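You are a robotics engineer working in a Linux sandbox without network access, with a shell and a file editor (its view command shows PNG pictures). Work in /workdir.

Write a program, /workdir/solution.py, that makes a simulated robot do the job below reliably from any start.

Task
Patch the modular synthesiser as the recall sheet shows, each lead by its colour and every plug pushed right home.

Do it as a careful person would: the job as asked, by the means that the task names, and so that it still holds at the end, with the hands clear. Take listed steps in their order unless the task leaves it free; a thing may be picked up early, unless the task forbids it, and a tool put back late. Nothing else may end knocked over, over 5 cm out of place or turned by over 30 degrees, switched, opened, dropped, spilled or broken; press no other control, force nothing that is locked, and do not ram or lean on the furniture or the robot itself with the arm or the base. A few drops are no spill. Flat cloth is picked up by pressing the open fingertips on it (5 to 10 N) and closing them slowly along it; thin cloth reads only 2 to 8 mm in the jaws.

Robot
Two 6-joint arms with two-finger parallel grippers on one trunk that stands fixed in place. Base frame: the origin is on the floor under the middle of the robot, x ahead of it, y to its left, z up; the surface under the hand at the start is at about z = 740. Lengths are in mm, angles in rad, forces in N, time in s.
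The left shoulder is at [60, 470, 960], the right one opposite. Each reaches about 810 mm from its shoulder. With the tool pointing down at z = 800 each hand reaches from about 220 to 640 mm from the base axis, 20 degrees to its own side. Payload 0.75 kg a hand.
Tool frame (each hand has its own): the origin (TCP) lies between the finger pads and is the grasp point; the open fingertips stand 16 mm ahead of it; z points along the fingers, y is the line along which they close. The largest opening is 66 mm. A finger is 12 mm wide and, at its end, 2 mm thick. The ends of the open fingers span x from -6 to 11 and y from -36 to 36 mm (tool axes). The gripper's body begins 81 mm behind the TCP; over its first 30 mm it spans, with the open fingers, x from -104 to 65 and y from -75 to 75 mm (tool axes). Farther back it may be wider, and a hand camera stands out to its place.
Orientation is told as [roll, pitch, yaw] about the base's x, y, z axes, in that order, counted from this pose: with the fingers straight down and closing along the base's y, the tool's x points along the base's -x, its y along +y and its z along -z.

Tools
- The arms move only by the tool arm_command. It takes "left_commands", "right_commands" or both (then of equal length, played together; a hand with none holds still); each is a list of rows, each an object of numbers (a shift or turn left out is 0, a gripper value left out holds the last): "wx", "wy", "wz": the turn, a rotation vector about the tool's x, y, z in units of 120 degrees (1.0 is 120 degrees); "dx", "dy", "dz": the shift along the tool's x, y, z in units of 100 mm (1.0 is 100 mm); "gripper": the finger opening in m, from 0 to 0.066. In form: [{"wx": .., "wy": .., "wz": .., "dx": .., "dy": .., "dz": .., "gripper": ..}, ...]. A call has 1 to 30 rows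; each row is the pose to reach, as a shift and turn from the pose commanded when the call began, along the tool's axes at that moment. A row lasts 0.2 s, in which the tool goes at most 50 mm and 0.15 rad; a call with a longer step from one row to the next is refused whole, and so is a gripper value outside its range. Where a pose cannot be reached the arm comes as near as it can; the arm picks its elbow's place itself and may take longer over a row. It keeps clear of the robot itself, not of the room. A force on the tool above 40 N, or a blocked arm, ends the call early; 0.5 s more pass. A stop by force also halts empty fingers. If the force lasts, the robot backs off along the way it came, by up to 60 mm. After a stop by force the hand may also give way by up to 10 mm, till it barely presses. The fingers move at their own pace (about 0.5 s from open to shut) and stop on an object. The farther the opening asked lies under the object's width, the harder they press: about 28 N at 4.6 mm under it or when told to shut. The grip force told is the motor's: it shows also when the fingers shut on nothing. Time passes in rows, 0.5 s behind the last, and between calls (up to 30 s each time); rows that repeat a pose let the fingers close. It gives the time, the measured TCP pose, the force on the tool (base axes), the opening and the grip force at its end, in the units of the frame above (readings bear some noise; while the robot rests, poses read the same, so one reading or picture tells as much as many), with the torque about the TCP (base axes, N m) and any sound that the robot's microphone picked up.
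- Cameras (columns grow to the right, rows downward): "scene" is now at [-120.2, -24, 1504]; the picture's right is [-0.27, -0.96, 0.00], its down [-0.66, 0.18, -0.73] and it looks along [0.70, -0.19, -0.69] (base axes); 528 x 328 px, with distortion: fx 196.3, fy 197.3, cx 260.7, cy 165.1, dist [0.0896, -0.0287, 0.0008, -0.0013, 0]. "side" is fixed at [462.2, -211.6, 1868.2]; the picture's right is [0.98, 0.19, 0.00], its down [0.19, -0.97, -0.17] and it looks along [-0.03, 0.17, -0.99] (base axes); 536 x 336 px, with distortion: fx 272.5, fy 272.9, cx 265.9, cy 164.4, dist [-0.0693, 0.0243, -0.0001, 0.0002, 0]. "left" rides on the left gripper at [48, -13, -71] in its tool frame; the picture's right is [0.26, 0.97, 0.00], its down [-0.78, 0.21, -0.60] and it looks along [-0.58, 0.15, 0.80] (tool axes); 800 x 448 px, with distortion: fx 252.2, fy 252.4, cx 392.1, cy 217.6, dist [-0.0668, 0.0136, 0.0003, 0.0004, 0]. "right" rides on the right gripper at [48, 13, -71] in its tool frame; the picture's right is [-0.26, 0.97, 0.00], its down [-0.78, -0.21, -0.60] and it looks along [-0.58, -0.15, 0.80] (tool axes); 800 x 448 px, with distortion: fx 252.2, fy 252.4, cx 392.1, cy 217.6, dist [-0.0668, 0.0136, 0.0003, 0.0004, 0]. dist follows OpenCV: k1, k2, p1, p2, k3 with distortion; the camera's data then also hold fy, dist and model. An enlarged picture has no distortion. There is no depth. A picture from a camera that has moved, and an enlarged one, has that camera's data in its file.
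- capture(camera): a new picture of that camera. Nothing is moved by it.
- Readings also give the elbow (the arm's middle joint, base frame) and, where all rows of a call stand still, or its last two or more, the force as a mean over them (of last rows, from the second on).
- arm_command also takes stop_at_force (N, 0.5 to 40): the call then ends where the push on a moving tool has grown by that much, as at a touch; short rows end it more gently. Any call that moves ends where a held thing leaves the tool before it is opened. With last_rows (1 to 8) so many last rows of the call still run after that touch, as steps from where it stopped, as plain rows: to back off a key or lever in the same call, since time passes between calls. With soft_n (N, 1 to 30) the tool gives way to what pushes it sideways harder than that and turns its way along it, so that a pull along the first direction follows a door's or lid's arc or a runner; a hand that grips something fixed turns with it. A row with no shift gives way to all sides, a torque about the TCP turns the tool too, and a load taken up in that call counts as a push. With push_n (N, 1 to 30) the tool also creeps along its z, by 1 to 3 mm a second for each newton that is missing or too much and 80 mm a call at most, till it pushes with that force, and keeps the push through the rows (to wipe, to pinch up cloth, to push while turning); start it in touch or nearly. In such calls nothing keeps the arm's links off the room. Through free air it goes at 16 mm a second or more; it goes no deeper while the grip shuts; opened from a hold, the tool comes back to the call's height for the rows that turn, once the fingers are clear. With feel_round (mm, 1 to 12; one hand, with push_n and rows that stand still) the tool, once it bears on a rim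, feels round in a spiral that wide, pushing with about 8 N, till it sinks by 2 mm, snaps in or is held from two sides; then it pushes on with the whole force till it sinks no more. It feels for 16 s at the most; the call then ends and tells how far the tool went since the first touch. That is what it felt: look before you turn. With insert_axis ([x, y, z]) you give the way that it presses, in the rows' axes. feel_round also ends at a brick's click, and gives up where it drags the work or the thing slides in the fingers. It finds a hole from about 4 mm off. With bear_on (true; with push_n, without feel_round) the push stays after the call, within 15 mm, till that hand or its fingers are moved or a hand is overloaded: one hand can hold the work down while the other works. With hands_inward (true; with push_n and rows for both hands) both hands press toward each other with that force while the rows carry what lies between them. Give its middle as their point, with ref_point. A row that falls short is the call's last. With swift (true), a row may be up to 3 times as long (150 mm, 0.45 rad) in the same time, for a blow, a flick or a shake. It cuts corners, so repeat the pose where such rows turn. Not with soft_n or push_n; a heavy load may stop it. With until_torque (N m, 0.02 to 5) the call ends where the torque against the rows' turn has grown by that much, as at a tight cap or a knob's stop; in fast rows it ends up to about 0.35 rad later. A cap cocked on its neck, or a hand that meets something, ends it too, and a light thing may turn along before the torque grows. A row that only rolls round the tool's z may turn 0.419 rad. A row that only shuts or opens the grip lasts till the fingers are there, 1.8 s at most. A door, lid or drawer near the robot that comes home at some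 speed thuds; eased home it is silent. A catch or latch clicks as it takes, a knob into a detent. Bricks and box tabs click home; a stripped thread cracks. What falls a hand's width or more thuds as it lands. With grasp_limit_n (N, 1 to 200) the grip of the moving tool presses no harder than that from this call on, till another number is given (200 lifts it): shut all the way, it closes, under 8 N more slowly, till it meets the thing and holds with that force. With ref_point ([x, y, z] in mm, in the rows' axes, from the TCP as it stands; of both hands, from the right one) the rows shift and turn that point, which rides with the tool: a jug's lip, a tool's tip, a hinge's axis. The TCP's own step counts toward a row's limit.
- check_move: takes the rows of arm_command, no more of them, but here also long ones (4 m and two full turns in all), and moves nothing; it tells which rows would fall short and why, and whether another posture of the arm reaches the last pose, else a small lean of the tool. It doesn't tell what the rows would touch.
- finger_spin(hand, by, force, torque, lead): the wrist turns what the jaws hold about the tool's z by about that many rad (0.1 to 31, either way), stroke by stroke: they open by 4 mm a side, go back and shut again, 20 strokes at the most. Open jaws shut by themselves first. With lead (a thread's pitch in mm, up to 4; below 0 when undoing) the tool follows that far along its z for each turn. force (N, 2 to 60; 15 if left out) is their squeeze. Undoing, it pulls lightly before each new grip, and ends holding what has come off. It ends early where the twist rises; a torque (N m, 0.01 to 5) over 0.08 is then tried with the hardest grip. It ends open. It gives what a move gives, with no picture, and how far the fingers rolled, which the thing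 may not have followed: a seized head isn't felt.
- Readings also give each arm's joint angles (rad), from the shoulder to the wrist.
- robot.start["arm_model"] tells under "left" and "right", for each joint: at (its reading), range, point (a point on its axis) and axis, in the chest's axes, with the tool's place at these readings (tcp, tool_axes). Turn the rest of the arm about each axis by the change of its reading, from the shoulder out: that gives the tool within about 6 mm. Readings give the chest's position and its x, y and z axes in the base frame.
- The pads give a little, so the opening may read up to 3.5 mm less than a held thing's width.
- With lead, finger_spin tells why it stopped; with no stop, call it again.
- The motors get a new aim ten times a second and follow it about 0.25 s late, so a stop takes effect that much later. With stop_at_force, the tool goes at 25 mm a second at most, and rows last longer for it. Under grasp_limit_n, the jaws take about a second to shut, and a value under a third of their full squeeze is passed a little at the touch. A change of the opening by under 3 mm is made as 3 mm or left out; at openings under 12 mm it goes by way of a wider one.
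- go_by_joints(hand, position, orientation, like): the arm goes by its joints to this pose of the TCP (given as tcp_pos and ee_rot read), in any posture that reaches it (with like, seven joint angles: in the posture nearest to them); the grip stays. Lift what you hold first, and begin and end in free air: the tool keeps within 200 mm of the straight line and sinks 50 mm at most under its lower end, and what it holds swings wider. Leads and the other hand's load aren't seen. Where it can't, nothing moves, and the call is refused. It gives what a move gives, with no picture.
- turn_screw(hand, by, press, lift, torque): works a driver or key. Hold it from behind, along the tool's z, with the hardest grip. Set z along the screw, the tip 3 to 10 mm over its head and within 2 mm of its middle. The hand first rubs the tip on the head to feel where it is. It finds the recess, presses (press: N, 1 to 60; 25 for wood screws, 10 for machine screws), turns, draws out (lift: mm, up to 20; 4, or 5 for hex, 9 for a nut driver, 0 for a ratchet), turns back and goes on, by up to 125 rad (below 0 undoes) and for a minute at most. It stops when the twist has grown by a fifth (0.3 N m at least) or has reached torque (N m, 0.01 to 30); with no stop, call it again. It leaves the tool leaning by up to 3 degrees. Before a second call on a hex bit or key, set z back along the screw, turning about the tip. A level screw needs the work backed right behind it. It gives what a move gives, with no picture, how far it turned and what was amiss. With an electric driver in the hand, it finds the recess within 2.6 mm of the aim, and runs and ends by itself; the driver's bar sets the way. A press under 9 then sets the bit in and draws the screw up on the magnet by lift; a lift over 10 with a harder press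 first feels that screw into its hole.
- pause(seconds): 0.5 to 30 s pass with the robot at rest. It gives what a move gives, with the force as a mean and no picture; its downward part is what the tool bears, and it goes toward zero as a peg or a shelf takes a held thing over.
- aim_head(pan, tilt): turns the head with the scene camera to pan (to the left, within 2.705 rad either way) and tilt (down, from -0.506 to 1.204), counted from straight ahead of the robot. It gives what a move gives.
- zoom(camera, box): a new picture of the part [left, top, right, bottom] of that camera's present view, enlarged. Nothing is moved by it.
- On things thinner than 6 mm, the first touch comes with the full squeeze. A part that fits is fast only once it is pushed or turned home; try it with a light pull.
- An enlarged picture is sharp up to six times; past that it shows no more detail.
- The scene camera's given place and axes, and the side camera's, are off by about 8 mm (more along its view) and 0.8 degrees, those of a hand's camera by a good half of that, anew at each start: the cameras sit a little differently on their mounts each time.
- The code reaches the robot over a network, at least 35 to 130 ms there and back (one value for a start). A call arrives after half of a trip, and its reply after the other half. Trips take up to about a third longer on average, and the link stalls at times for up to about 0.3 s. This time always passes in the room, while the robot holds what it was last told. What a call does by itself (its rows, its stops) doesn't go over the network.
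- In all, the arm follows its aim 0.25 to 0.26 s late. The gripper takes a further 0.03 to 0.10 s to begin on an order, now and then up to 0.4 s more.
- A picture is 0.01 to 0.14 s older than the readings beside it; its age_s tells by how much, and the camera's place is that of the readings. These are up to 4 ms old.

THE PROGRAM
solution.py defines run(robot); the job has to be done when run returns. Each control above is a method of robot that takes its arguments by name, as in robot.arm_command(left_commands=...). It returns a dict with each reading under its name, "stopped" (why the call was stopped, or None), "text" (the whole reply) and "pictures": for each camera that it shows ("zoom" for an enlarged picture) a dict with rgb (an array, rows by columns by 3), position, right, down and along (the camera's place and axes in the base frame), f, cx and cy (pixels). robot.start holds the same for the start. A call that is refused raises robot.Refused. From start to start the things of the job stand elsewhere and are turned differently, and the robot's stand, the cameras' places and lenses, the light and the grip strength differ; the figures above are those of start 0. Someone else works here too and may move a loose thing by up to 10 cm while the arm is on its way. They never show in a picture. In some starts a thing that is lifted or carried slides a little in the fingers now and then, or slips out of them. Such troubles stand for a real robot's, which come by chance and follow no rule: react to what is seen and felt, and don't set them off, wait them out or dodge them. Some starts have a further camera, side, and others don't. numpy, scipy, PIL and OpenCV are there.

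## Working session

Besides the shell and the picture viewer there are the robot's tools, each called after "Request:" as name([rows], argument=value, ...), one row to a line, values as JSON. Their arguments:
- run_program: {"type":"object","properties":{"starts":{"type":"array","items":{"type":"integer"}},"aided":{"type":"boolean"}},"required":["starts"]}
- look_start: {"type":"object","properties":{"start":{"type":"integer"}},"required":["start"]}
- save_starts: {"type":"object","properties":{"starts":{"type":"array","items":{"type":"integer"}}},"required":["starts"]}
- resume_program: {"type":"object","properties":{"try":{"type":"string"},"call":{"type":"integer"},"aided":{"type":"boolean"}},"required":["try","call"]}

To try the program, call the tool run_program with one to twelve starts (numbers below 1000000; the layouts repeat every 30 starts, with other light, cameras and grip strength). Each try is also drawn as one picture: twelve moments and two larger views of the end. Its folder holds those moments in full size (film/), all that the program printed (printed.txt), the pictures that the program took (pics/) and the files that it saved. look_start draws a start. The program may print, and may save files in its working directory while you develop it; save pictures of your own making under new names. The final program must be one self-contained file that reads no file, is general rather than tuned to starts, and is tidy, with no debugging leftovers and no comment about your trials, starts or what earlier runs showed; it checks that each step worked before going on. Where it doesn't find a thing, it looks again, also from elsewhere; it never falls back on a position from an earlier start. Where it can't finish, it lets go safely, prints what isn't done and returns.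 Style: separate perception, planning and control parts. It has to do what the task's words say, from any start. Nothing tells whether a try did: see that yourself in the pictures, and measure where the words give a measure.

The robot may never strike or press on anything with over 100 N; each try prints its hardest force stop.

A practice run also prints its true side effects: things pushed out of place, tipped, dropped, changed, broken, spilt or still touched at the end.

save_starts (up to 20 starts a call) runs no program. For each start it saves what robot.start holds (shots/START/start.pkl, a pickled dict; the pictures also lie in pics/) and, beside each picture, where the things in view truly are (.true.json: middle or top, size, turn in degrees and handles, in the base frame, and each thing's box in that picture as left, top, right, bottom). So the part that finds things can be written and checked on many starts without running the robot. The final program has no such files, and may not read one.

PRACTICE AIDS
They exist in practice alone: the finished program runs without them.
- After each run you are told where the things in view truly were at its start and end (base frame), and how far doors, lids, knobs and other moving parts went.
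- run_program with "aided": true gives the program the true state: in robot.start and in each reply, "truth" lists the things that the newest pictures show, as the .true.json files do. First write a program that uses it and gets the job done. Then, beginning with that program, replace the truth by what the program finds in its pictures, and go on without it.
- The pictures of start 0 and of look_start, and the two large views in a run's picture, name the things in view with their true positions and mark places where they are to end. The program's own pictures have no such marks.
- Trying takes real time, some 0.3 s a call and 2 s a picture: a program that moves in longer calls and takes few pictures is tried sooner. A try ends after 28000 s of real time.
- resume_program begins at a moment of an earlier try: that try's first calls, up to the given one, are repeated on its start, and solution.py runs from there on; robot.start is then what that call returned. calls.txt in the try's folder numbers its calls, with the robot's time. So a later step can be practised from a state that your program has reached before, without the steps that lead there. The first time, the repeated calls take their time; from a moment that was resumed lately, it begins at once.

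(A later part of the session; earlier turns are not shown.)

```bash
cd /workdir && cat src/o_hands.py
```

```text
# --------------------------------------------------------------------------------------------------
# The job: handling plugs
# --------------------------------------------------------------------------------------------------

WHOLE_PLUG = np.array([0.0, PLUG_LENGTH])
STAND_OFF, OPENING = 100.0, 36.0
PIN_GAP, BARREL_GAP = 4.9, 12.5  # what the fingers read on a plug
IN_HOLE = 3.5  # a pin's tip that has sunk so deep is in the jack
DRAGS = ((25, 20), (25, 35), (15, 50), (35, 45), (0, 30), (10, 65), (25, 20), (25, 35), (15, 50))  # degrees back and up
SWING_PERIOD, SWING_DECAY = 1.25, 15.0  # of a hanging lead, in s
CALM = round(SWING_PERIOD / ROW_TIME)  # moves that ease over so many rows leave a hanging lead at rest


class Handler(Workplace):
    """The steps that get a plug from the desk into a jack."""

    def __init__(self, robot):
        super().__init__(robot)
        self.failed_entries = collections.defaultdict(list)

    def choose(self, options, further_cost, what):
        choice = cheapest(options, further_cost)
        if choice is None:
            raise Setback(f"no posture was found to {what}")
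        return choice

    def glide(self, hand, target, speed=120.0, gap=None):
        if not self.rig.follow({hand: hand.line_to(target)}, speed, gap):
            raise Setback(f"the {hand.side} hand was stopped ({self.rig.reply['stopped']})")

    def settle(self, hand, target, within=1.2):
        """Brings the hand to a pose close by, as exactly as its joints allow."""
        for _ in range(3):
            if not self.rig.ease(hand, target):
                raise Setback(f"the {hand.side} hand was stopped ({self.rig.reply['stopped']})")
            if distance(hand.pose[:3, 3], target[:3, 3]) < within:
                break

    def see(self, hand, guess, doubt):
        plug, share = find_plug(self.rig.look(hand, guess.at(WHOLE_PLUG), 10.0 + 1.2 * doubt), self.lead, guess, doubt)
        if share < GOOD_FIT:
            raise Setback(f"the {self.lead} plug is not where the {hand.side} hand looked for it")
        return plug

    def see_still(self, hand, guess, doubt):
        """A hanging plug, once it has stopped swinging."""
        for _ in range(5):
            views = []
            for _ in range(3):
                time.sleep(SWING_PERIOD / 4)
                views.append(self.rig.look(hand, guess.at(WHOLE_PLUG), 10.0 + 1.2 * doubt))
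            plugs = [plug for plug, share in (find_plug(view, self.lead, guess, doubt) for view in views) if share > GOOD_FIT]
            if len(plugs) < 2:
                break
            places = np.array([plug.at(45.0) for plug in plugs])
            axis, swing = unit(sum(plug.axis for plug in plugs)), distance(places, places.mean(axis=0)).max()
            guess, doubt = Plug(places.mean(axis=0) - 45.0 * axis, axis), 12.0 + swing
            note(f"swing {swing:.1f}")
            if swing < 3.0:
                return guess
            self.rig.pause(float(np.clip(SWING_DECAY * math.log(swing / 2.2), 3.0, 30.0)))
        raise Setback(f"the {self.lead} plug was not seen to hang still")

    def way_in(self, hand, tool, opening):
        """The least gap as the open hand comes along its fingers to a pose; minus infinity if it can't."""
        postures = [hand.model.posture(backed(tool, length), 0.1) for length in (STAND_OFF, STAND_OFF / 2, 0.0)]
        if any(joints is None for joints in postures) or np.abs(np.diff(postures, axis=0)).max() > 0.9:
            return -np.inf
        bodies = [hand.balls(joints, opening) for joints in postures]
        return min(min(self.room.clearance(balls[2 * FINGER_END:]), apart(balls, self.room.plugs)) for balls in bodies)

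    def close_in(self, hand, plug, grip):
        """From its stand-off the open hand comes round a plug, and is corrected by sight on the way."""
        self.glide(hand, backed(realigned(hand.pose, grip, plug), 35.0))
        plug = self.see(hand, plug, 4.0)
        self.settle(hand, realigned(hand.pose, grip, plug), 2.5)
        plug = self.see(hand, plug, 3.0)
        target = realigned(hand.pose, grip, plug)
        if distance(target[:3, 3], hand.pose[:3, 3]) > 1.5:
            self.settle(hand, target)
        return plug

    def shut_on(self, hand, plug, grip, with_pin=True):
        """Shuts the fingers, and checks by their gap and by sight that they hold the plug as meant."""
        held, opening = plug.moved(inverse(hand.pose)), hand.gap
        self.rig.grip(hand, 0.0)
        hand.held = Plug(held.tip * [1, 0, 1], unit(held.axis * [1, 0, 1]))
        try:
            self.check_grip(hand, 1.5, with_pin)
            if not grip_is(hand.held, grip) or abs(hand.gap - (PIN_GAP if by_pin(grip) else BARREL_GAP)) > 0.15 * hand.gap:
                raise Setback(f"the {hand.side} hand got a poor grip on the {self.lead} plug")
        except Setback:
            self.let_go(hand, opening)
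            raise

    def check_grip(self, hand, doubt=0.3, with_pin=True):
        """Refines where the plug sits in the fingers, or finds it anew if it has slid."""
        if hand.gap < 2.0:
            hand.held = None
            raise Setback(f"the {hand.side} hand does not hold the {self.lead} plug")
        view, best = self.rig.look(hand, hand.plug().at(WHOLE_PLUG), 16.0), (None, 0.0)
        LOG[-1].update(colour=self.lead, guess=(hand.plug().tip, hand.plug().axis))
        for shift, reaches in ((doubt, (3.0 * doubt, 1.5)), (4.0, (4.0, 3.0, 1.5)), (10.0, (10.0, 6.0, 3.0, 1.5))):
            plug, share = fit_plug(view, self.lead, hand.plug(), in_fingers(hand.pose, hand.held, shift, 0.025 * shift), reaches, with_pin)
            best = (plug, share) if share > best[1] + 0.07 else best
            note(f"grip#{view.n} {hand.side} {shift} {share:.2f}") if shift == doubt or best[0] is plug else None
            if best[1] > 0.9:
                break
        if best[1] < 0.8 * GOOD_FIT:
            raise Setback(f"the {self.lead} plug does not show in the {hand.side} hand")
        hand.held = best[0].moved(inverse(hand.pose))
        LOG[-1].update(plug=(best[0].tip, best[0].axis), share=best[1])
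        note(f"holds at {grip_spot(hand.held):.1f} slant {grip_slant(hand.held):.1f}", hand.held.at(grip_spot(hand.held))[1:], hand.gap)

    def pick(self, hand, spots, rise):
        """Takes a plug up from the desk; spots lists the choices as cost, plug and distance from its tip."""
        options = [(cost + strain(hand.model, joints) + (tool[2, 1] / 0.12) ** 2 + ((slant + 90) / 25) ** 2, tool, grip, plug)
                   for cost, plug, spot in spots for slant in (-90, -75, -60, -105) for grip in [gripped(spot, slant, 9.0)]
                   for joints, tool in carries(hand.model, grip, plug, 5) if tool[2, 2] < 0 and abs(tool[2, 1]) < 0.3]
        tool, grip, plug = self.choose(options, lambda tool, *_: squeeze(self.way_in(hand, tool, 28.0), 3.0, 20.0),
                                       f"pick up the {self.lead} lead")
        self.travel({hand: hand.model.posture(backed(tool, STAND_OFF))}, gap=22.0 if by_pin(grip) else 28.0)
        plug = self.see(hand, plug, 10.0)
        self.glide(hand, backed(realigned(hand.pose, grip, plug), 35.0))
        plug = self.see(hand, plug, 4.0)
        self.settle(hand, shifted(realigned(hand.pose, grip, plug), 9.0 * UP), 2.0)
        plug = self.see(hand, plug, 3.0)
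        target = realigned(hand.pose, grip, plug)
        self.settle(hand, shifted(target, 0.5 * UP), 1.6)
        note("down", hand.pose[:3, 3] - target[:3, 3], hand.force)
        self.shut_on(hand, plug, grip)
        self.glide(hand, shifted(hand.pose, rise * UP))
        self.check_grip(hand)

    def drag_path(self, hand, anchor, direction):
        """Postures that draw the held plug away from a point, in line with its cable, till all the lead has passed it."""
        first, last = hand.plug().at(PLUG_LENGTH) + 15.0 * UP, anchor + (CABLE_LENGTH + 90.0) * direction
        path = [hand.joints]
        for end in np.linspace(first, last, 10)[1:]:
            plug = Plug(end - PLUG_LENGTH * unit(anchor - end), unit(anchor - end))
            options = [(strain(hand.model, joints) + distance(joints, path[-1]), joints)
                       for joints, _ in carries(hand.model, hand.held, plug, 10) if np.abs(joints - path[-1]).max() < 1.0]
            if (choice := cheapest(options, lambda joints: squeeze(self.clearance({hand: joints}), 3.0, 20.0))) is None:
                return None
            path += list(np.linspace(path[-1], *choice, 6)[1:])
        return path[1:]

    def drag_free(self, hand):
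        """Draws a lead whose cable is pinched under the synthesiser out to the side, so that its loop rolls out."""
        anchor = self.room.foot_of_case(hand.plug())
        for back, rise in DRAGS:
            level = self.room.panel[:3, :3] @ heading(hand.model.sign * deg(back - 90.0))
            if path := self.drag_path(hand, anchor, math.cos(deg(rise)) * level + math.sin(deg(rise)) * UP):
                went_on = self.rig.follow({hand: path}, 50.0)
                note("drag", back, rise, went_on, hand.plug().at(PLUG_LENGTH), hand.force)
                self.check_grip(hand)
                if went_on and distance(hand.plug().at(PLUG_LENGTH), anchor) > CABLE_LENGTH + 60.0:
                    return
        with attempt():
            self.glide(hand, shifted(hand.pose, -max(self.clearance({hand: hand.joints}) - 15.0, 0.0) * UP))
        self.let_go(hand)
        raise Setback(f"the {self.lead} lead is caught under the synthesiser")

    def carry(self, hand, joints, speed=160.0):
        """Travels so gently that a dangling lead does not swing."""
        self.travel({hand: joints}, speed, easing=CALM)

    def hold_up(self, hand, places, speed=160.0):
        """Carries a held plug to the best of some places, with its cable leaving it downward if the arm allows."""
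        axes = [-UP] + [unit(heading(deg(azimuth)) - UP * slope) for azimuth in range(0, 360, 30) for slope in (2.5, 1.0, 0.3, -0.2)]
        options = [(cost + strain(hand.model, joints) + 1.0 * (1 + axis[2]) + 0.15 * distance(joints, hand.joints), joints)
                   for place, cost in places for axis in axes
                   for joints, _ in carries(hand.model, hand.held, Plug(place - PLUG_LENGTH * axis, axis), 20)]
        joints, = self.choose(options, lambda joints: squeeze(self.clearance({hand: joints}), 20.0, 50.0)
                              + squeeze(self.cable_gap({hand: joints}), 18.0, 40.0), "hold the lead up")
        self.carry(hand, joints, speed)

    def lift(self, hand):
        """Raises a lead over the place where it lay, slowly while its other plug leaves the ground."""
        x, y, _ = hand.plug().at(PLUG_LENGTH)
        for z, speed in ((1060.0, 160.0), (1190.0, 35.0), (1300.0, 160.0)):
            self.hold_up(hand, [(np.array([min(x - 30.0, 480.0), np.clip(y, -520.0, 520.0), z]), 0.0)], speed)

    def hang(self, hand):
        """Lets the lead's other plug hang where the other hand can take it."""
        places = [(np.array([x, -hand.model.sign * y, z]), (1410.0 - z) / 60)
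                  for x, y in self.rng.uniform([265.0, 30.0], [315.0, 80.0], (3, 2)) for z in (1340.0, 1380.0, 1410.0)]
        self.hold_up(hand, places)

    def take(self, hand, jack):
        """Takes the plug that hangs from the other hand, facing about as it will at the jack so as not to twist the cable."""
        def choose_tool(plug):
            holder = self.other(hand).balls()
            options = [(strain(hand.model, joints) + 0.1 * distance(joints, hand.joints) + 0.8 * angle_between(tool[:3, 2], facing) ** 2, tool)
                       for joints, tool in carries(hand.model, PUSH_GRIP, plug, 10)]
            return self.choose(options, lambda tool: squeeze(self.way_in(hand, tool, OPENING), 5.0, 40.0) + squeeze(
                apart(hand.balls(hand.model.posture(tool)), holder), 5.0, 40.0), f"take the {self.lead} plug")[0]

        expected, facing = hanging_plug(self.other(hand).plug()), self.choose_entry(hand, jack, PUSH_GRIP)[:3, 2]
        self.travel({hand: hand.model.posture(backed(choose_tool(expected), STAND_OFF))}, gap=OPENING)
        plug = self.see_still(hand, expected, 45.0)
        note("hangs", plug.at(45.0), plug.axis, plug.at(45.0) - expected.at(45.0))
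        tool = backed(choose_tool(plug), STAND_OFF - 20.0)
        if gap_between(tool, hand.pose)[1] > 0.3 or distance(tool[:3, 3], hand.pose[:3, 3]) > 45.0:
            self.travel({hand: hand.model.posture(tool)})
            plug = self.see(hand, plug, 8.0)
        self.shut_on(hand, self.close_in(hand, plug, PUSH_GRIP), PUSH_GRIP)

    def hand_over(self, giver, grips):
        """Passes a plug to the other hand; the lead's other plug hangs free, or is seated."""
        taker, seated, options = self.other(giver), self.seated_end(), []
        self.rest(taker)
        for _ in range(260):
            axis = unit(self.rng.normal(size=3) + [-0.8, 0.0, 0.0])
            if seated is None:
                place = self.rng.uniform([300.0, -110.0, 1270.0], [460.0, 110.0, 1420.0])
                cost = (1420.0 - place[2]) / 100 + 2.0 * max(axis[2] + 0.2, 0.0)
            else:
                place = seated.tip + self.rng.uniform([-150.0, -200.0, 210.0], [90.0, 200.0, 330.0])
                cost = squeeze(slack(Plug(place - 45.0 * axis, axis), seated), 15.0, 60.0)
            plug, grip = Plug(place - 45.0 * axis, axis), grips[self.rng.integers(len(grips))]
            if cost < np.inf:
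                gives = [(strain(giver.model, joints) + 0.15 * distance(joints, giver.joints), joints, tool)
                         for joints, tool in carries(giver.model, giver.held, plug, 20)]
                takes = [(strain(taker.model, joints), joints, tool) for joints, tool in carries(taker.model, grip, plug, 20)]
                options += [(cost + give[0] + take[0] + max(give[2][:3, 2] @ take[2][:3, 2], 0.0), give[1], take[2], grip)
                            for give in gives for take in takes if abs(give[2][:3, 1] @ take[2][:3, 1]) < 0.9
                            or give[2][:3, 2] @ take[2][:3, 2] < 0]

        def crush(give, tool, grip):
            way, body = self.way_in(taker, tool, OPENING), giver.balls(give)
            away = giver.model.posture(backed(giver.model.true_pose(give), 60.0), 0.1)
            if way < 10.0 or away is None or np.abs(away - give).max() > 0.6:
                return np.inf
            bare = arm_balls(giver.model, give, giver.gap)
            bodies = [arm_balls(taker.model, taker.model.posture(backed(tool, length)), OPENING) for length in (0, 50, STAND_OFF)]
            cable = (cable_balls(giver.plug(give), seated) if seated else dangling_balls(giver.plug(give)))[2:]
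            return (squeeze(min(way, self.room.clearance(body), self.room.clearance(giver.balls(away))), 10.0, 60.0)
                    + squeeze(min(apart(bare, balls) for balls in bodies), 3.0, 10.0)
                    + squeeze(min(apart(bare[FINGERS:], balls[FINGERS:]) for balls in bodies), 15.0, 50.0)
                    + squeeze(min(apart(cable, balls) for balls in (bare, *bodies)), -100.0, 15.0) * 20)

        give, tool, grip = self.choose(options, crush, f"pass the {self.lead} plug on")
        note("handover", giver.plug(give).at(45.0), giver.plug(give).axis)
        self.carry(giver, give)
        self.check_grip(giver)
        self.travel({taker: taker.model.posture(backed(tool, STAND_OFF))}, gap=OPENING)
        self.shut_on(taker, self.close_in(taker, self.see(taker, giver.plug(), 5.0), grip), grip)
        self.let_go(giver)
        self.check_grip(taker)
        self.rest(giver)

    def let_go(self, hand, opening=OPENING, length=60.0):
        """Opens the fingers, and draws them back as far as there is room."""
        self.rig.grip(hand, opening, rows=1)
        hand.held = None
        least = min(self.clearance({hand: hand.joints}) - 3.0, 3.0)
        for goal in (backed(hand.pose, share * length) for share in (1.0, 0.7, 0.4)):
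            if (path := hand.model.line(hand.joints, goal)) and self.clearance({hand: path[-1]}) > least:
                if not self.rig.follow({hand: path}, 120.0):
                    self.glide(hand, goal)
                break

    def lay_down(self, hand):
        """Lowers a lead that dangles from the hand onto the desk beside the synthesiser."""
        y = np.clip(self.room.panel[1, 3] - hand.model.sign * 330.0, -520.0, 420.0)
        for x, z in ((480.0, 1200.0), (430.0, 1000.0), (360.0, 860.0), (340.0, 790.0)):
            postures = [hand.model.posture(pose(tool_axes(0.0, tilt, 0.0), [x, y, z])) for tilt in (0.0, 0.4, 0.8, 1.2)]
            options = [(number, joints) for number, joints in enumerate(postures) if joints is not None]
            self.carry(hand, *self.choose(options, lambda joints: squeeze(self.clearance({hand: joints}), 5.0, 10.0),
                                          "lay the lead down"))

    def wait_posture(self, hand, inserter, postures):
        """Where a hand can keep its plug while the other goes through some postures with the lead's other plug."""
        plugs, bodies = [inserter.plug(joints) for joints in postures], [inserter.balls(joints) for joints in postures]
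        options, now, tools = [], hand.plug(), [inserter.model.true_pose(joints) for joints in postures]
        for _ in range(500):
            axis = unit(now.axis + 0.5 * self.rng.normal(size=3))
            end = plugs[-1].at(PLUG_LENGTH) + self.rng.uniform([-150.0, -240.0, 100.0], [180.0, 240.0, 300.0])
            plug = Plug(end - PLUG_LENGTH * axis, axis)
            cost = (squeeze(min(slack(plug, other) for other in plugs), 15.0, 50.0)
                    + np.mean([(snare(tool, other, plug) / 40.0) ** 2 for tool, other in zip(tools, plugs)])
                    + 0.5 * (1.0 + axis @ unit(end - plugs[-1].at(PLUG_LENGTH + 100.0))))
            if cost < 5.0:
                options += [(cost + strain(hand.model, joints) + 0.3 * distance(joints, hand.joints), joints)
                            for joints, _ in carries(hand.model, hand.held, plug, 20)]

        def crush(joints):
            body = hand.balls(joints)
            cable = min(apart(cable_balls(hand.plug(joints), plug)[2:-4], np.vstack([body, other]))
                        for plug, other in zip(plugs, bodies))
            return (squeeze(min(self.room.clearance(body), *(apart(body, other) for other in bodies)), 20.0, 70.0)
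                    + 20 * squeeze(cable, -100.0, 15.0))

        return self.choose(options, crush, "hold the lead's other end")[0]

    def choose_entry(self, hand, jack, held):
        """The tool pose in which the hand holds a plug seated in this jack."""
        others = self.room.seated_balls(set(self.room.seated) - {jack})
        options = [(cost + crowding(apart(balls, others)) + brushing(apart(balls, self.room.cables))
                    + sum(angle_between(tool[:3, 2], failed) < 0.3 for failed in self.failed_entries[hand.side, jack]), tool)
                   for tool, cost, balls in entries(hand.model, self.room, jack, held)]
        return self.choose(options, lambda tool: 0.0, f"reach {JACK_NAMES[jack]}")[0]

    def see_jack(self, hand, jack):
        for _ in range(2):
            mouth, share = fit_jack(self.rig.look(hand, self.room.jack(jack)[None], 30.0), self.room.panel, jack)
            note(f"jack {share:.2f}", mouth - self.room.jack(jack))
            if share > 0.3 and distance(mouth, self.room.jack(jack)) < 8.0:
                return mouth
            self.check_panel(hand, 4.0)
            self.glide(hand, shifted(hand.pose, 12.0 * UP))
        raise Setback(f"{JACK_NAMES[jack]} does not show where it should")

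    def insert(self, hand, jack):
        """Pushes the held plug home in a jack; the lead's other plug is seated, or in the other hand."""
        home = self.choose_entry(hand, jack, hand.held)
        postures = [hand.model.posture(tool) for tool in (shifted(home, (PIN_LENGTH + OVER_JACK) * UP), withdrawn(home), home)]
        note("azimuth", round(np.degrees(np.arctan2(home[1, 2], home[0, 2]))), hand.model.posture(home))
        other, goals = self.other(hand), {hand: postures[0]}
        if other.held is None:
            self.rest(other)
        else:
            goals[other] = self.wait_posture(other, hand, postures)
        self.travel(goals, 160.0)
        for holder in goals:
            self.check_grip(holder)
        self.check_panel(hand)
        if not fit_to_push(hand.held):
            raise Setback(f"the {self.lead} plug has slid in the fingers")
        try:
            self.glide(hand, realigned(home, hand.held, Plug(self.room.jack(jack) + 16.0 * UP, UP)))
            mouth = self.see_jack(hand, jack)
            self.check_grip(hand, with_pin=False)
            self.find_hole(hand, mouth)
            if not self.press(hand, mouth) and not (self.failed_entries[hand.side, jack] and self.looks_home(hand, mouth)):
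                raise Setback(f"the {self.lead} plug did not go home")
        except Setback:
            self.failed_entries[hand.side, jack].append(home[:3, 2])
            self.draw_out(hand)
            raise
        self.room.set_seated(jack, self.lead)
        self.withdraw(hand)

    def withdraw(self, hand):
        """Eases off a seated plug, lets go of it, and leaves the panel straight upward."""
        if hand.held is not None:
            self.rig.bear(hand, -UP, 1, 12)
        goal = withdrawn(hand.pose)
        self.let_go(hand, 24.0, 45.0)
        self.glide(hand, goal)

    def grasp_seated(self, hand, jack):
        """Takes hold of the plug that stands in a jack."""
        home = self.choose_entry(hand, jack, PUSH_GRIP)
        self.rest(self.other(hand))
        self.travel({hand: hand.model.posture(withdrawn(home))}, gap=24.0)
        self.check_panel(hand)
        try:
            self.glide(hand, backed(home, 45.0))
            plug = self.see_standing(hand, self.lead, self.room.jack(jack))
            if plug is None:
                self.check_panel(hand, 3.0)
                if self.looks_empty(hand, jack):
                    self.room.set_seated(jack, None)
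                raise Setback(f"the {self.lead} plug does not show in {JACK_NAMES[jack]}")
            self.settle(hand, realigned(home, PUSH_GRIP, Plug(plug.at(BARREL_SPOT) - BARREL_SPOT * UP, UP)))
            self.shut_on(hand, plug, PUSH_GRIP, False)
        except Setback:
            self.failed_entries[hand.side, jack].append(home[:3, 2])
            self.withdraw(hand)
            raise

    def looks_empty(self, hand, jack):
        mouth, share = fit_jack(self.rig.look(hand, self.room.jack(jack)[None], 30.0), self.room.panel, jack)
        note(f"empty? {share:.2f}", mouth - self.room.jack(jack))
        return share > 0.5 and distance(mouth, self.room.jack(jack)) < 6.0

    def see_standing(self, hand, colour, mouth):
        return standing_plug(self.rig.look(hand, mouth + np.outer([0.0, 70.0], UP), 12.0), colour, mouth)

    def unplug(self, hand, jack):
        """Pulls a lead's one seated plug, and raises it till the other one hangs free."""
        self.grasp_seated(hand, jack)
        self.draw_out(hand)
        self.room.set_seated(jack, None)
        self.check_grip(hand)
        self.lift(hand)

    def reseat(self, hand, jack):
        """Pushes home a plug that stands proud in its jack."""
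        self.grasp_seated(hand, jack)
        try:
            self.press(hand, self.room.jack(jack))
        finally:
            self.withdraw(hand)

    def find_hole(self, hand, mouth):
        """Probes lightly till the pin slips into the jack."""
        view_line, misses = unit((mouth - apply(hand.pose, hand.model.mount[:3, 3]))[:2]), []
        for _ in range(8):
            hover = realigned(hand.pose, hand.held, Plug(mouth + next_probe(misses, view_line) + 2.5 * UP, UP))
            self.settle(hand, hover, 1.3)
            offset, tips = hand.offset(), []
            while len(tips) < 3 or tips[-1][2] < tips[-2][2] - 0.3:
                self.rig.ease(hand, shifted(hover, (hand.pose[2, 3] - hover[2, 3] - 4.5) * UP), 40.0, offset)
                tips.append(hand.plug().tip - mouth)
                note("probe", tips[-1], hand.force)
                if tips[-1][2] < -IN_HOLE:
                    return
            if tips[-1][2] < -IN_HOLE / 3:
                self.rig.bear(hand, -UP, 8, 6)
                note("deep probe", hand.plug().tip - mouth, hand.force)
                if (hand.plug().tip - mouth)[2] < -IN_HOLE:
                    return
            misses.append(tips[-1][:2])
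            self.rig.ease(hand, shifted(hand.pose, 5.0 * UP), 40.0, offset)
        raise Setback(f"the {self.lead} plug does not find the hole")

    def press(self, hand, mouth):
        """Pushes the held plug down, harder and harder while it moves; tells whether it was heard to snap home."""
        snaps, proud = self.rig.sounds["snap"], np.inf
        for force in (8, 14, 19, 24, 29, 30, 30, 30, 30):
            went_on = self.rig.bear(hand, -UP, force)
            before, proud = proud, hand.plug().at(PIN_LENGTH)[2] - mouth[2]
            note(f"push {force} {proud:.1f}", hand.force, self.rig.sounds["snap"] > snaps)
            stuck = (force > 10 and proud > 20.0) or (force == 30 and before - proud < 0.2)
            if self.rig.sounds["snap"] > snaps or not went_on or stuck or proud < -8.0:
                break
        return self.rig.sounds["snap"] > snaps

    def looks_home(self, hand, mouth):
        plug = self.see_standing(hand, self.lead, mouth)
        return plug is not None and plug.at(PIN_LENGTH)[2] - mouth[2] < 2.0

    def draw_out(self, hand):
        """Pulls the held plug straight up out of its jack, and raises it."""
        for force in (8, 16, 24, 30, 30, 30):
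            if hand.gap < 2.0 or hand.plug().tip[2] > PANEL_Z - 10.0:
                self.glide(hand, shifted(hand.pose, (PANEL_Z + OVER_JACK - hand.plug().tip[2]) * UP), 60.0)
                return
            self.rig.bear(hand, UP, force, 6)
            note(f"pull {force}", hand.plug().tip[2] - PANEL_Z, hand.force)
        self.withdraw(hand)
        raise Setback(f"the {self.lead} plug can't be pulled out")
```

```bash
cd /workdir && cat src/p_job.py src/l_plan.py
```

```text
# --------------------------------------------------------------------------------------------------
# The job: lead by lead
# --------------------------------------------------------------------------------------------------

PIN_GRIPS = [gripped(PIN_SPOT, slant, 7.0) for slant in (-70, -90, -110)]
MOST_STEPS = 30  # with one lead; it takes about five if all goes well
DOUBTFUL, PROUD = 4.5, 5.3  # heights above its jack at which a plug's barrel is looked at again, and pushed again
MOST_ROUNDS = 5  # of patching and inspecting


class Patcher(Handler):
    """The whole job: read the sheet, patch lead by lead, and inspect the result."""

    def __init__(self, robot):
        super().__init__(robot)
        self.patch, self.planner, self.picker = {}, None, None
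        self.stock, self.steps, self.lifted, self.proud = {}, collections.Counter(), set(), set()

    def replan(self):
        self.planner = Planner([hand.model for hand in self.hands], self.room, self.patch, self.failed_entries)

    def prepare(self):
        self.calibrate_arms()
        self.patch = self.read_patch()
        self.replan()

    def open_leads(self):
        return [colour for colour in self.patch if len(self.room.jacks_of(colour)) < 2 and self.steps[colour] < MOST_STEPS]

    def take_stock(self, side, thorough):
        self.rest(self.other(self.rig.hands[side]))
        self.stock[side] = self.survey(side, self.open_leads(), thorough)
        note("lying", side, {colour: [plug.at(45.0).round().astype(int).tolist() for plug in plugs] for colour, plugs in self.stock[side].plugs.items()},
             {colour: round(float(self.stock[side].hindrance(colour)), 1) for colour in self.stock[side].plugs})

    def pinched(self, stock, colour):
        return any(map(self.room.runs_under_case, stock.plugs[colour]))

    def choose_lead(self):
        """Settles which lead comes next, and which hand picks it up; tells whether there is one."""
        if begun := [colour for colour in self.open_leads() if self.room.jacks_of(colour)]:
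            self.lead = begun[0]
            return True
        pickers = {}
        for thorough in (False, True):
            if len(pickers) < len(self.open_leads()):
                for side in SIDES:
                    if thorough or side not in self.stock:
                        self.take_stock(side, thorough)
                pickers = {colour: SIDES[number] for number in self.rng.permutation(2)
                           for colour in self.stock[SIDES[number]].plugs if colour in self.open_leads()}
        if pickers:
            delays = {colour: 0.3 * self.steps[colour] - 4.0 * (colour in self.lifted) + self.stock[side].hindrance(colour)
                      - 0.7 * self.pinched(self.stock[side], colour) for colour, side in pickers.items()}
            self.lead = self.planner.next_lead(self.room.seated, pickers, delays)
            self.picker = self.rig.hands[pickers[self.lead]]
        return bool(pickers)

    def plan(self, settled):
        """The cost and the steps (hand, jack) that finish the lead, with these hands among its pushers."""
        cost, steps = self.planner.lead_plan(self.lead, set(self.room.seated), self.picker.side, [hand.side for hand in settled])
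        return cost, [(self.rig.hands[side], jack) for side, jack in steps]

    def hand_for(self, jack):
        """The hand that gets best at the plug in a jack."""
        return min(self.hands, key=lambda hand: self.planner.entry_cost(hand.side, jack, set(self.room.seated) - {jack}))

    def pick_lead(self):
        """Picks the lead up by a pin if the other hand is to push that plug, else by a barrel."""
        stock = self.stock.pop(self.picker.side)
        plugs = stock.plugs[self.lead]
        costs = {PIN_SPOT: self.plan([self.other(self.picker)])[0], BARREL_SPOT: self.plan([self.picker])[0] + 0.3}
        spots = [(cost - min(costs.values()), plug, spot) for plug in plugs for spot, cost in costs.items()]
        if pinched := self.pinched(stock, self.lead):
            spots = [(abs(apply(inverse(self.room.panel), plug.at(PLUG_LENGTH))[1]) / 10, plug, BARREL_SPOT) for plug in plugs]
        self.rest(self.other(self.picker))
        variety = min(self.steps[self.lead] - 1.0, 6.0)
        self.pick(self.picker, [(cost + 3.0 * stock.clutter(self.lead, plug, spot) + variety * self.rng.random(), plug, spot)
                                for cost, plug, spot in spots], 20.0 if pinched else 110.0)
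        self.lifted.add(self.lead)
        if not pinched:
            try:
                return self.lift(self.picker)
            except Stopped:
                self.check_grip(self.picker)
        self.drag_free(self.picker)
        return self.lift(self.picker)

    def advance(self):
        """The next step with the lead, from how it is held and seated now."""
        holders, seated = self.holders(), self.room.jacks_of(self.lead)
        steps = self.plan([self.other(hand) if by_pin(hand.held) else hand for hand in holders])[1]
        pushers = {hand for hand, _ in steps}
        ready = [(hand, jack) for hand, jack in steps if hand in holders and fit_to_push(hand.held)]
        note("plan", self.lead, [(hand.side, jack) for hand, jack in steps])
        if not holders and not seated:
            self.pick_lead()
        elif not holders:
            self.unplug(self.hand_for(seated[0]), seated[0])
        elif ready and (seated or len(holders) == 2):
            self.insert(*ready[0])
        elif len(holders) == 2:
            self.let_go(min(holders, key=lambda hand: by_pin(hand.held)))
        else:
            holder, taker = holders[0], self.other(holders[0])
            if not seated and taker in pushers and (fit_to_push if holder in pushers else by_pin)(holder.held):
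                self.rest(taker)
                self.hang(holder)
                self.check_grip(holder)
                self.take(taker, next(jack for hand, jack in steps if hand is taker))
            else:
                self.hand_over(holder, [PUSH_GRIP] if by_pin(holder.held) else PIN_GRIPS)

    def release(self, hand):
        """Frees a hand; a lead that nothing else holds is laid down first."""
        if hand.gap > 2.0 and self.holders() == [hand] and not self.seated_end():
            with attempt():
                self.rest(self.other(hand))
                self.lay_down(hand)
        with attempt():
            self.let_go(hand)

    def clear_away(self, hand):
        """Takes an empty hand back to its rest, by way of a straight move back or up if need be."""
        for move in (lambda: None, lambda: self.let_go(hand, max(hand.gap, 24.0)),
                     lambda: self.glide(hand, shifted(hand.pose, 60.0 * UP))):
            with attempt():
                move()
                self.rest(hand)
                return

    def recover(self):
        """After a setback: sees what the hands still hold, and takes the empty ones out of the way."""
        for hand in self.holders():
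            try:
                self.check_grip(hand)
            except Setback as setback:
                print("setback:", setback)
                self.release(hand)
        for hand in self.hands:
            if hand.held is None and distance(hand.joints, self.rest_posture(hand)) > 0.1:
                with attempt():
                    self.let_go(hand, max(hand.gap, 24.0))
                self.clear_away(hand)
        self.replan()

    def free_hands(self):
        for hand in self.holders():
            self.release(hand)
        with attempt():
            self.rest(*self.hands)
        for hand in self.hands:
            self.clear_away(hand)

    def patch_lead(self):
        """Works on the chosen lead till it is patched, or back on the desk."""
        setbacks = 0
        while self.lead in self.open_leads():
            self.steps[self.lead] += 1
            try:
                self.advance()
            except Setback as setback:
                print("setback:", setback)
                snapshot(self, "setback")
                setbacks += 1
                self.recover()
                if not self.seated_end() and (setbacks > 5 or not self.holders()):
                    self.stock.clear()
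                    break
        self.free_hands()
        snapshot(self, self.lead)

    def inspect(self):
        """Looks at the plugs from several sides; notes which stand proud, and which jacks are empty after all."""
        heights, empty = {jack: [] for jack in self.room.seated}, collections.Counter()
        for azimuth, hand in itertools.product((20.0, 60.0, -10.0), self.hands):
            doubtful = [jack for jack in heights if np.median(heights[jack] or np.inf) > DOUBTFUL]
            if not doubtful:
                break
            with attempt():
                self.rest(self.other(hand))
                self.go_look(hand, np.array([self.room.jack(jack) + 20.0 * UP for jack in doubtful]),
                             hand.model.sign * (azimuth + np.array([-8, 0, 8])), (25, 35, 45), range(-45, 46, 15), (230, 280, 330))
                self.check_panel(hand, 4.0)
                for jack in doubtful:
                    mouth = self.room.jack(jack)
                    if in_sight(hand.model, hand.pose, mouth + 20.0 * UP):
                        if plug := self.see_standing(hand, self.room.seated[jack], mouth):
                            heights[jack].append(plug.at(PIN_LENGTH)[2] - mouth[2])
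                        else:
                            empty[jack] += self.looks_empty(hand, jack)
        note("inspected", {jack: np.round(found, 1).tolist() for jack, found in heights.items()}, dict(empty))
        self.proud = {jack for jack in heights if np.median(heights[jack] or 0.0) > PROUD}
        for jack in heights:
            if empty[jack] and not heights[jack]:
                self.room.set_seated(jack, None)

    def undone(self):
        """What is still to do, in words."""
        if not self.patch:
            return ["the patch is not known, so no lead is plugged in"]
        return [f"the {colour} plug is not home in {JACK_NAMES[jack]}" for colour, jacks in self.patch.items()
                for jack in jacks if jack not in self.room.seated or jack in self.proud]

    def work(self):
        for _ in range(MOST_ROUNDS):
            with attempt():
                if not self.patch:
                    self.prepare()
                while self.choose_lead():
                    self.patch_lead()
                for jack in self.proud:
                    self.lead = self.room.seated[jack]
                    self.reseat(self.hand_for(jack), jack)
                self.inspect()
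                if not self.proud and not self.open_leads():
                    return
            self.stock.clear()
            self.free_hands()


def run(robot):
    patcher = Patcher(robot)
    try:
        patcher.work()
    finally:
        patcher.free_hands()
        print("\n".join(f"not done: {item}" for item in patcher.undone()) or "The synthesiser is patched.")
# --------------------------------------------------------------------------------------------------
# Planning: where to look from
# --------------------------------------------------------------------------------------------------

SIGHT = unit([-0.17, 0.0, 1.0])  # the middle of what the fingers leave free of a hand camera's view, in tool axes


def bearing(model, point):
    """The azimuth of a point from the arm's shoulder."""
    return math.atan2(point[1] - model.shoulder[1], point[0] - model.shoulder[0])


def in_sight(model, tool, points):
    """Which points the hand's camera shows, clear of the fingers."""
    rays = apply(inverse(tool), points) - model.mount[:3, 3]
    pixels = model.lens.project(points, tool @ model.mount)
    return (rays[..., 0] > -0.46 * rays[..., 2]) & np.all((pixels > 12) & (pixels < model.lens.size - 12), axis=-1)


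def outlooks(model, target, azimuths, tilts, rolls, reaches):
    """Postures that look at the target, by the tool's azimuth, tilt and roll (degrees) and the camera's distance."""
    for azimuth, tilt, roll, reach in itertools.product(azimuths, tilts, rolls, reaches):
        axes = tool_axes(*deg([azimuth, tilt, roll]))
        joints = model.posture(pose(axes, target - axes @ (SIGHT * reach + model.mount[:3, 3])), 0.15)
        if joints is not None:
            yield joints


def diverse(postures, count, start):
    """Some of the postures that differ much from each other, in an order that is short to travel."""
    postures = np.array(postures)
    weights, chosen, tour = np.array([3.0, 2.0, 2.0, 1.0, 1.5, 0.7]), [], [start]
    for _ in range(min(count, len(postures))):
        known = np.array(chosen or [postures.mean(axis=0)])
        chosen.append(postures[np.argmax(cdist(postures * weights, known * weights).min(axis=1))])
    while chosen:
        tour.append(chosen.pop(int(np.argmin(np.abs(np.array(chosen) - tour[-1]).max(axis=1)))))
    return tour[1:]


# --------------------------------------------------------------------------------------------------
# Planning: grips, and the way into a jack
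# --------------------------------------------------------------------------------------------------

def gripped(along, slant, depth=5.0):
    """A plug in the tool frame: held so far from its tip, and pointing so many degrees off the fingers."""
    axis = -np.array([math.sin(deg(slant)), 0.0, math.cos(deg(slant))])
    return Plug(depth * UP - along * axis, axis)


PIN_SPOT, BARREL_SPOT = 14.0, 51.0
PUSH_GRIP = gripped(BARREL_SPOT, 51.0)  # slanted, so that the hand stays above the panel while the plug is upright
OVER_JACK = 95.0


def tools_round(held, plug, step=10):
    """The tool poses, all round a plug's axis, that bring a plug in the tool frame onto it."""
    outer, inner = basis(plug.axis), basis(held.axis).T
    for spin in range(0, 360, step):
        axes = outer @ turn_z(deg(spin)) @ inner
        yield pose(axes, plug.tip - axes @ held.tip)


def realigned(tool, held, plug):
    """The pose nearest to this one that brings a plug in the tool frame onto another."""
    axes = turn_onto(tool[:3, :3] @ held.axis, plug.axis) @ tool[:3, :3]
    return pose(axes, plug.tip - axes @ held.tip)


def backed(tool, length):
    return shifted(tool, -length * tool[:3, 2])


def withdrawn(home):
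    """Where a hand waits clear of the plug that it has seated."""
    return shifted(backed(home, 45.0), 100.0 * UP)


def strain(model, joints):
    """How awkward a posture is: about 0 with room to all sides, 1 or more near a limit."""
    return (3.0 * max(0.45 - model.margin(joints), 0.0)) ** 2 + 0.06 * (joints[3] ** 2 + (joints[3] + joints[5]) ** 2)


def entries(model, room, jack, held=PUSH_GRIP):
    """The tool poses from which this arm can seat a plug in a jack, each with its strain and its body."""
    for tool in tools_round(held, room.plug_in(jack), 4):
        postures = [model.posture(stop) for stop in (tool, shifted(tool, (PIN_LENGTH + OVER_JACK) * UP),
                                                     shifted(tool, 50.0 * UP), withdrawn(tool), backed(tool, 50.0))]
        if all(joints is not None for joints in postures) and np.abs(np.diff(postures, axis=0)).max() < 1.0:
            balls = arm_balls(model, postures[0], 24.0)
            if room.clearance(balls[FINGER_END:], ("plugs",)) > 2.0:
                yield tool, max(strain(model, joints) for joints in postures), balls


def crowding(gap):
    return (np.maximum(14.0 - gap, 0.0) / 7.0) ** 2


def brushing(gap):
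    return (np.clip(20.0 - gap, 0.0, 40.0) / 25.0) ** 2


def slack(first, second):
    """How much cable is to spare between two plugs, once it has room to bend."""
    return CABLE_LENGTH - 60.0 - distance(first.at(PLUG_LENGTH + 30.0), second.at(PLUG_LENGTH + 30.0))


def snare(tool, plug, other):
    """How far a cable is from lying straight ahead of the hand that holds its plug; a loose one may loop round the hand."""
    ahead, way = unit(tool[:3, 2] - plug.axis * (plug.axis @ tool[:3, 2])), other.at(PLUG_LENGTH) - plug.at(PLUG_LENGTH)
    return max(-way @ ahead - 0.4 * abs(way @ tool[:3, 1]), 0.0) + max(CABLE_LENGTH - 130.0 - np.linalg.norm(way), 0.0)


def carries(model, held, plug, step=15):
    """The postures that bring a plug in the tool frame onto another, each with its tool pose."""
    for tool in tools_round(held, plug, step):
        if (joints := model.posture(tool, 0.12)) is not None:
            yield joints, tool


def cheapest(options, further_cost, limit=400):
    """The best of some (cost, ...) tuples, given a further cost that takes longer to work out."""
    best, least = None, np.inf
    for option in sorted(options, key=lambda option: option[0])[:limit]:
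        if option[0] >= least:
            break
        if (cost := option[0] + further_cost(*option[1:])) < least:
            best, least = option[1:], cost
    note(f"chose at {least:.2f}")
    return best


def squeeze(gap, least, wanted):
    """The cost of a gap: nothing if it is as wide as wanted, and too much under the least."""
    return np.inf if gap < least else 2.0 * (max(wanted - gap, 0.0) / (wanted - least)) ** 2


def grip_slant(held):
    return np.degrees(math.atan2(-held.axis[0], -held.axis[2]))


def by_pin(held):
    return grip_spot(held) < PIN_LENGTH


def grip_is(held, grip):
    """Whether a plug sits in the fingers about as meant."""
    spot = grip_spot(held)
    return abs(grip_slant(held) - grip_slant(grip)) < 9.0 and abs(spot - grip_spot(grip)) < 7.0 and -6.0 < held.at(spot)[2] < 13.0


def fit_to_push(held):
    return grip_is(held, PUSH_GRIP)


def clutter(marks, colour, plug, spot):
    """How much of any cable or other plug lies where the fingers would close on this spot of a plug, from 0 to 1."""
    count = 0
    for lead, points in marks.items():
        along, across = (points - plug.at(spot)) @ plug.axis, np.abs((points - plug.tip) @ unit(np.cross(UP, plug.axis)))
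        count += np.sum((np.abs(along) < 13.0) & (across < 17.0) & (across > (10.5 if lead == colour else 5.0)))
    return ramp(count, 2.0, 14.0)


def next_probe(misses, view_line):
    """Where a hole is likeliest, from its seen place, after the pin has met the rim at some offsets."""
    steps = np.arange(-6.0, 6.1, 0.25)
    grid = np.stack(np.meshgrid(steps, steps, indexing="ij"), axis=-1)
    belief = np.exp(-0.5 * ((grid @ view_line / 1.8) ** 2 + (grid @ [-view_line[1], view_line[0]] / 0.9) ** 2))
    for miss in misses:
        belief *= 0.03 + ramp(distance(grid, miss), 0.8, 2.2)
    return np.r_[grid.reshape(-1, 2)[np.argmax(ndimage.gaussian_filter(belief, 3.0))], 0.0]


# --------------------------------------------------------------------------------------------------
# Planning: the order of the leads, and which arm seats which plug
# --------------------------------------------------------------------------------------------------

class Planner:
    """Weighs every order by how awkward the arms' postures are, and how near they pass what is already seated."""

    PASSING = (0.0, 0.25, 0.6)  # by the number of plugs seated by the arm that picks the lead up

    def __init__(self, models, room, patch, failures):
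        self.patch, self.ways, self.failures = patch, {}, failures
        jacks = list(itertools.chain(*patch.values()))
        plugs = {jack: room.seated_balls([jack]) for jack in jacks}
        cables = {colour: cable_balls(*map(room.plug_in, pair)) for colour, pair in patch.items()}
        for model, jack in itertools.product(models, jacks):
            if ways := list(entries(model, room, jack)):
                costs = {name: cost(np.array([apart(body, balls) for _, _, body in ways]))
                         for things, cost in ((plugs, crowding), (cables, brushing)) for name, balls in things.items()}
                self.ways[model.side, jack] = np.array([way[1] for way in ways]), costs

    def entry_cost(self, side, jack, seated):
        if (side, jack) not in self.ways:
            return 1000.0
        strains, costs = self.ways[side, jack]
        cables = sum(costs[colour] for colour, pair in self.patch.items() if seated.issuperset(pair))
        plugs = np.max([0 * strains] + [costs[other] for other in seated], axis=0)
        return (strains + plugs + cables).min() + 0.5 * len(self.failures[side, jack])

    def lead_plan(self, colour, seated, picker, pushers=()):
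        """The cost and the steps (side, jack) that finish one lead; some of its plugs' pushers may be settled."""
        plans = []
        for jacks in itertools.permutations(set(self.patch[colour]) - seated):
            for sides in itertools.product(SIDES, repeat=len(jacks)):
                if not collections.Counter(pushers) - collections.Counter(sides):
                    cost = sum(self.entry_cost(side, jack, seated | set(jacks[:number]))
                               for number, (side, jack) in enumerate(zip(sides, jacks)))
                    plans.append((cost + self.PASSING[sides.count(picker)], list(zip(sides, jacks))))
        return min(plans)

    def next_lead(self, seated, pickers, delays):
        """The lead to go on with; pickers tells the open leads' sides, delays the cost of taking one of them now."""
        def cost_from(colour, seated, rest):
            return self.lead_plan(colour, seated, pickers[colour])[0] + least(seated.union(self.patch[colour]), rest - {colour})

        @functools.lru_cache(maxsize=None)
        def least(seated, rest):
            return min((cost_from(colour, seated, rest) for colour in rest), default=0.0)

        return min(pickers, key=lambda colour: cost_from(colour, frozenset(seated), frozenset(pickers)) + delays[colour])
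```

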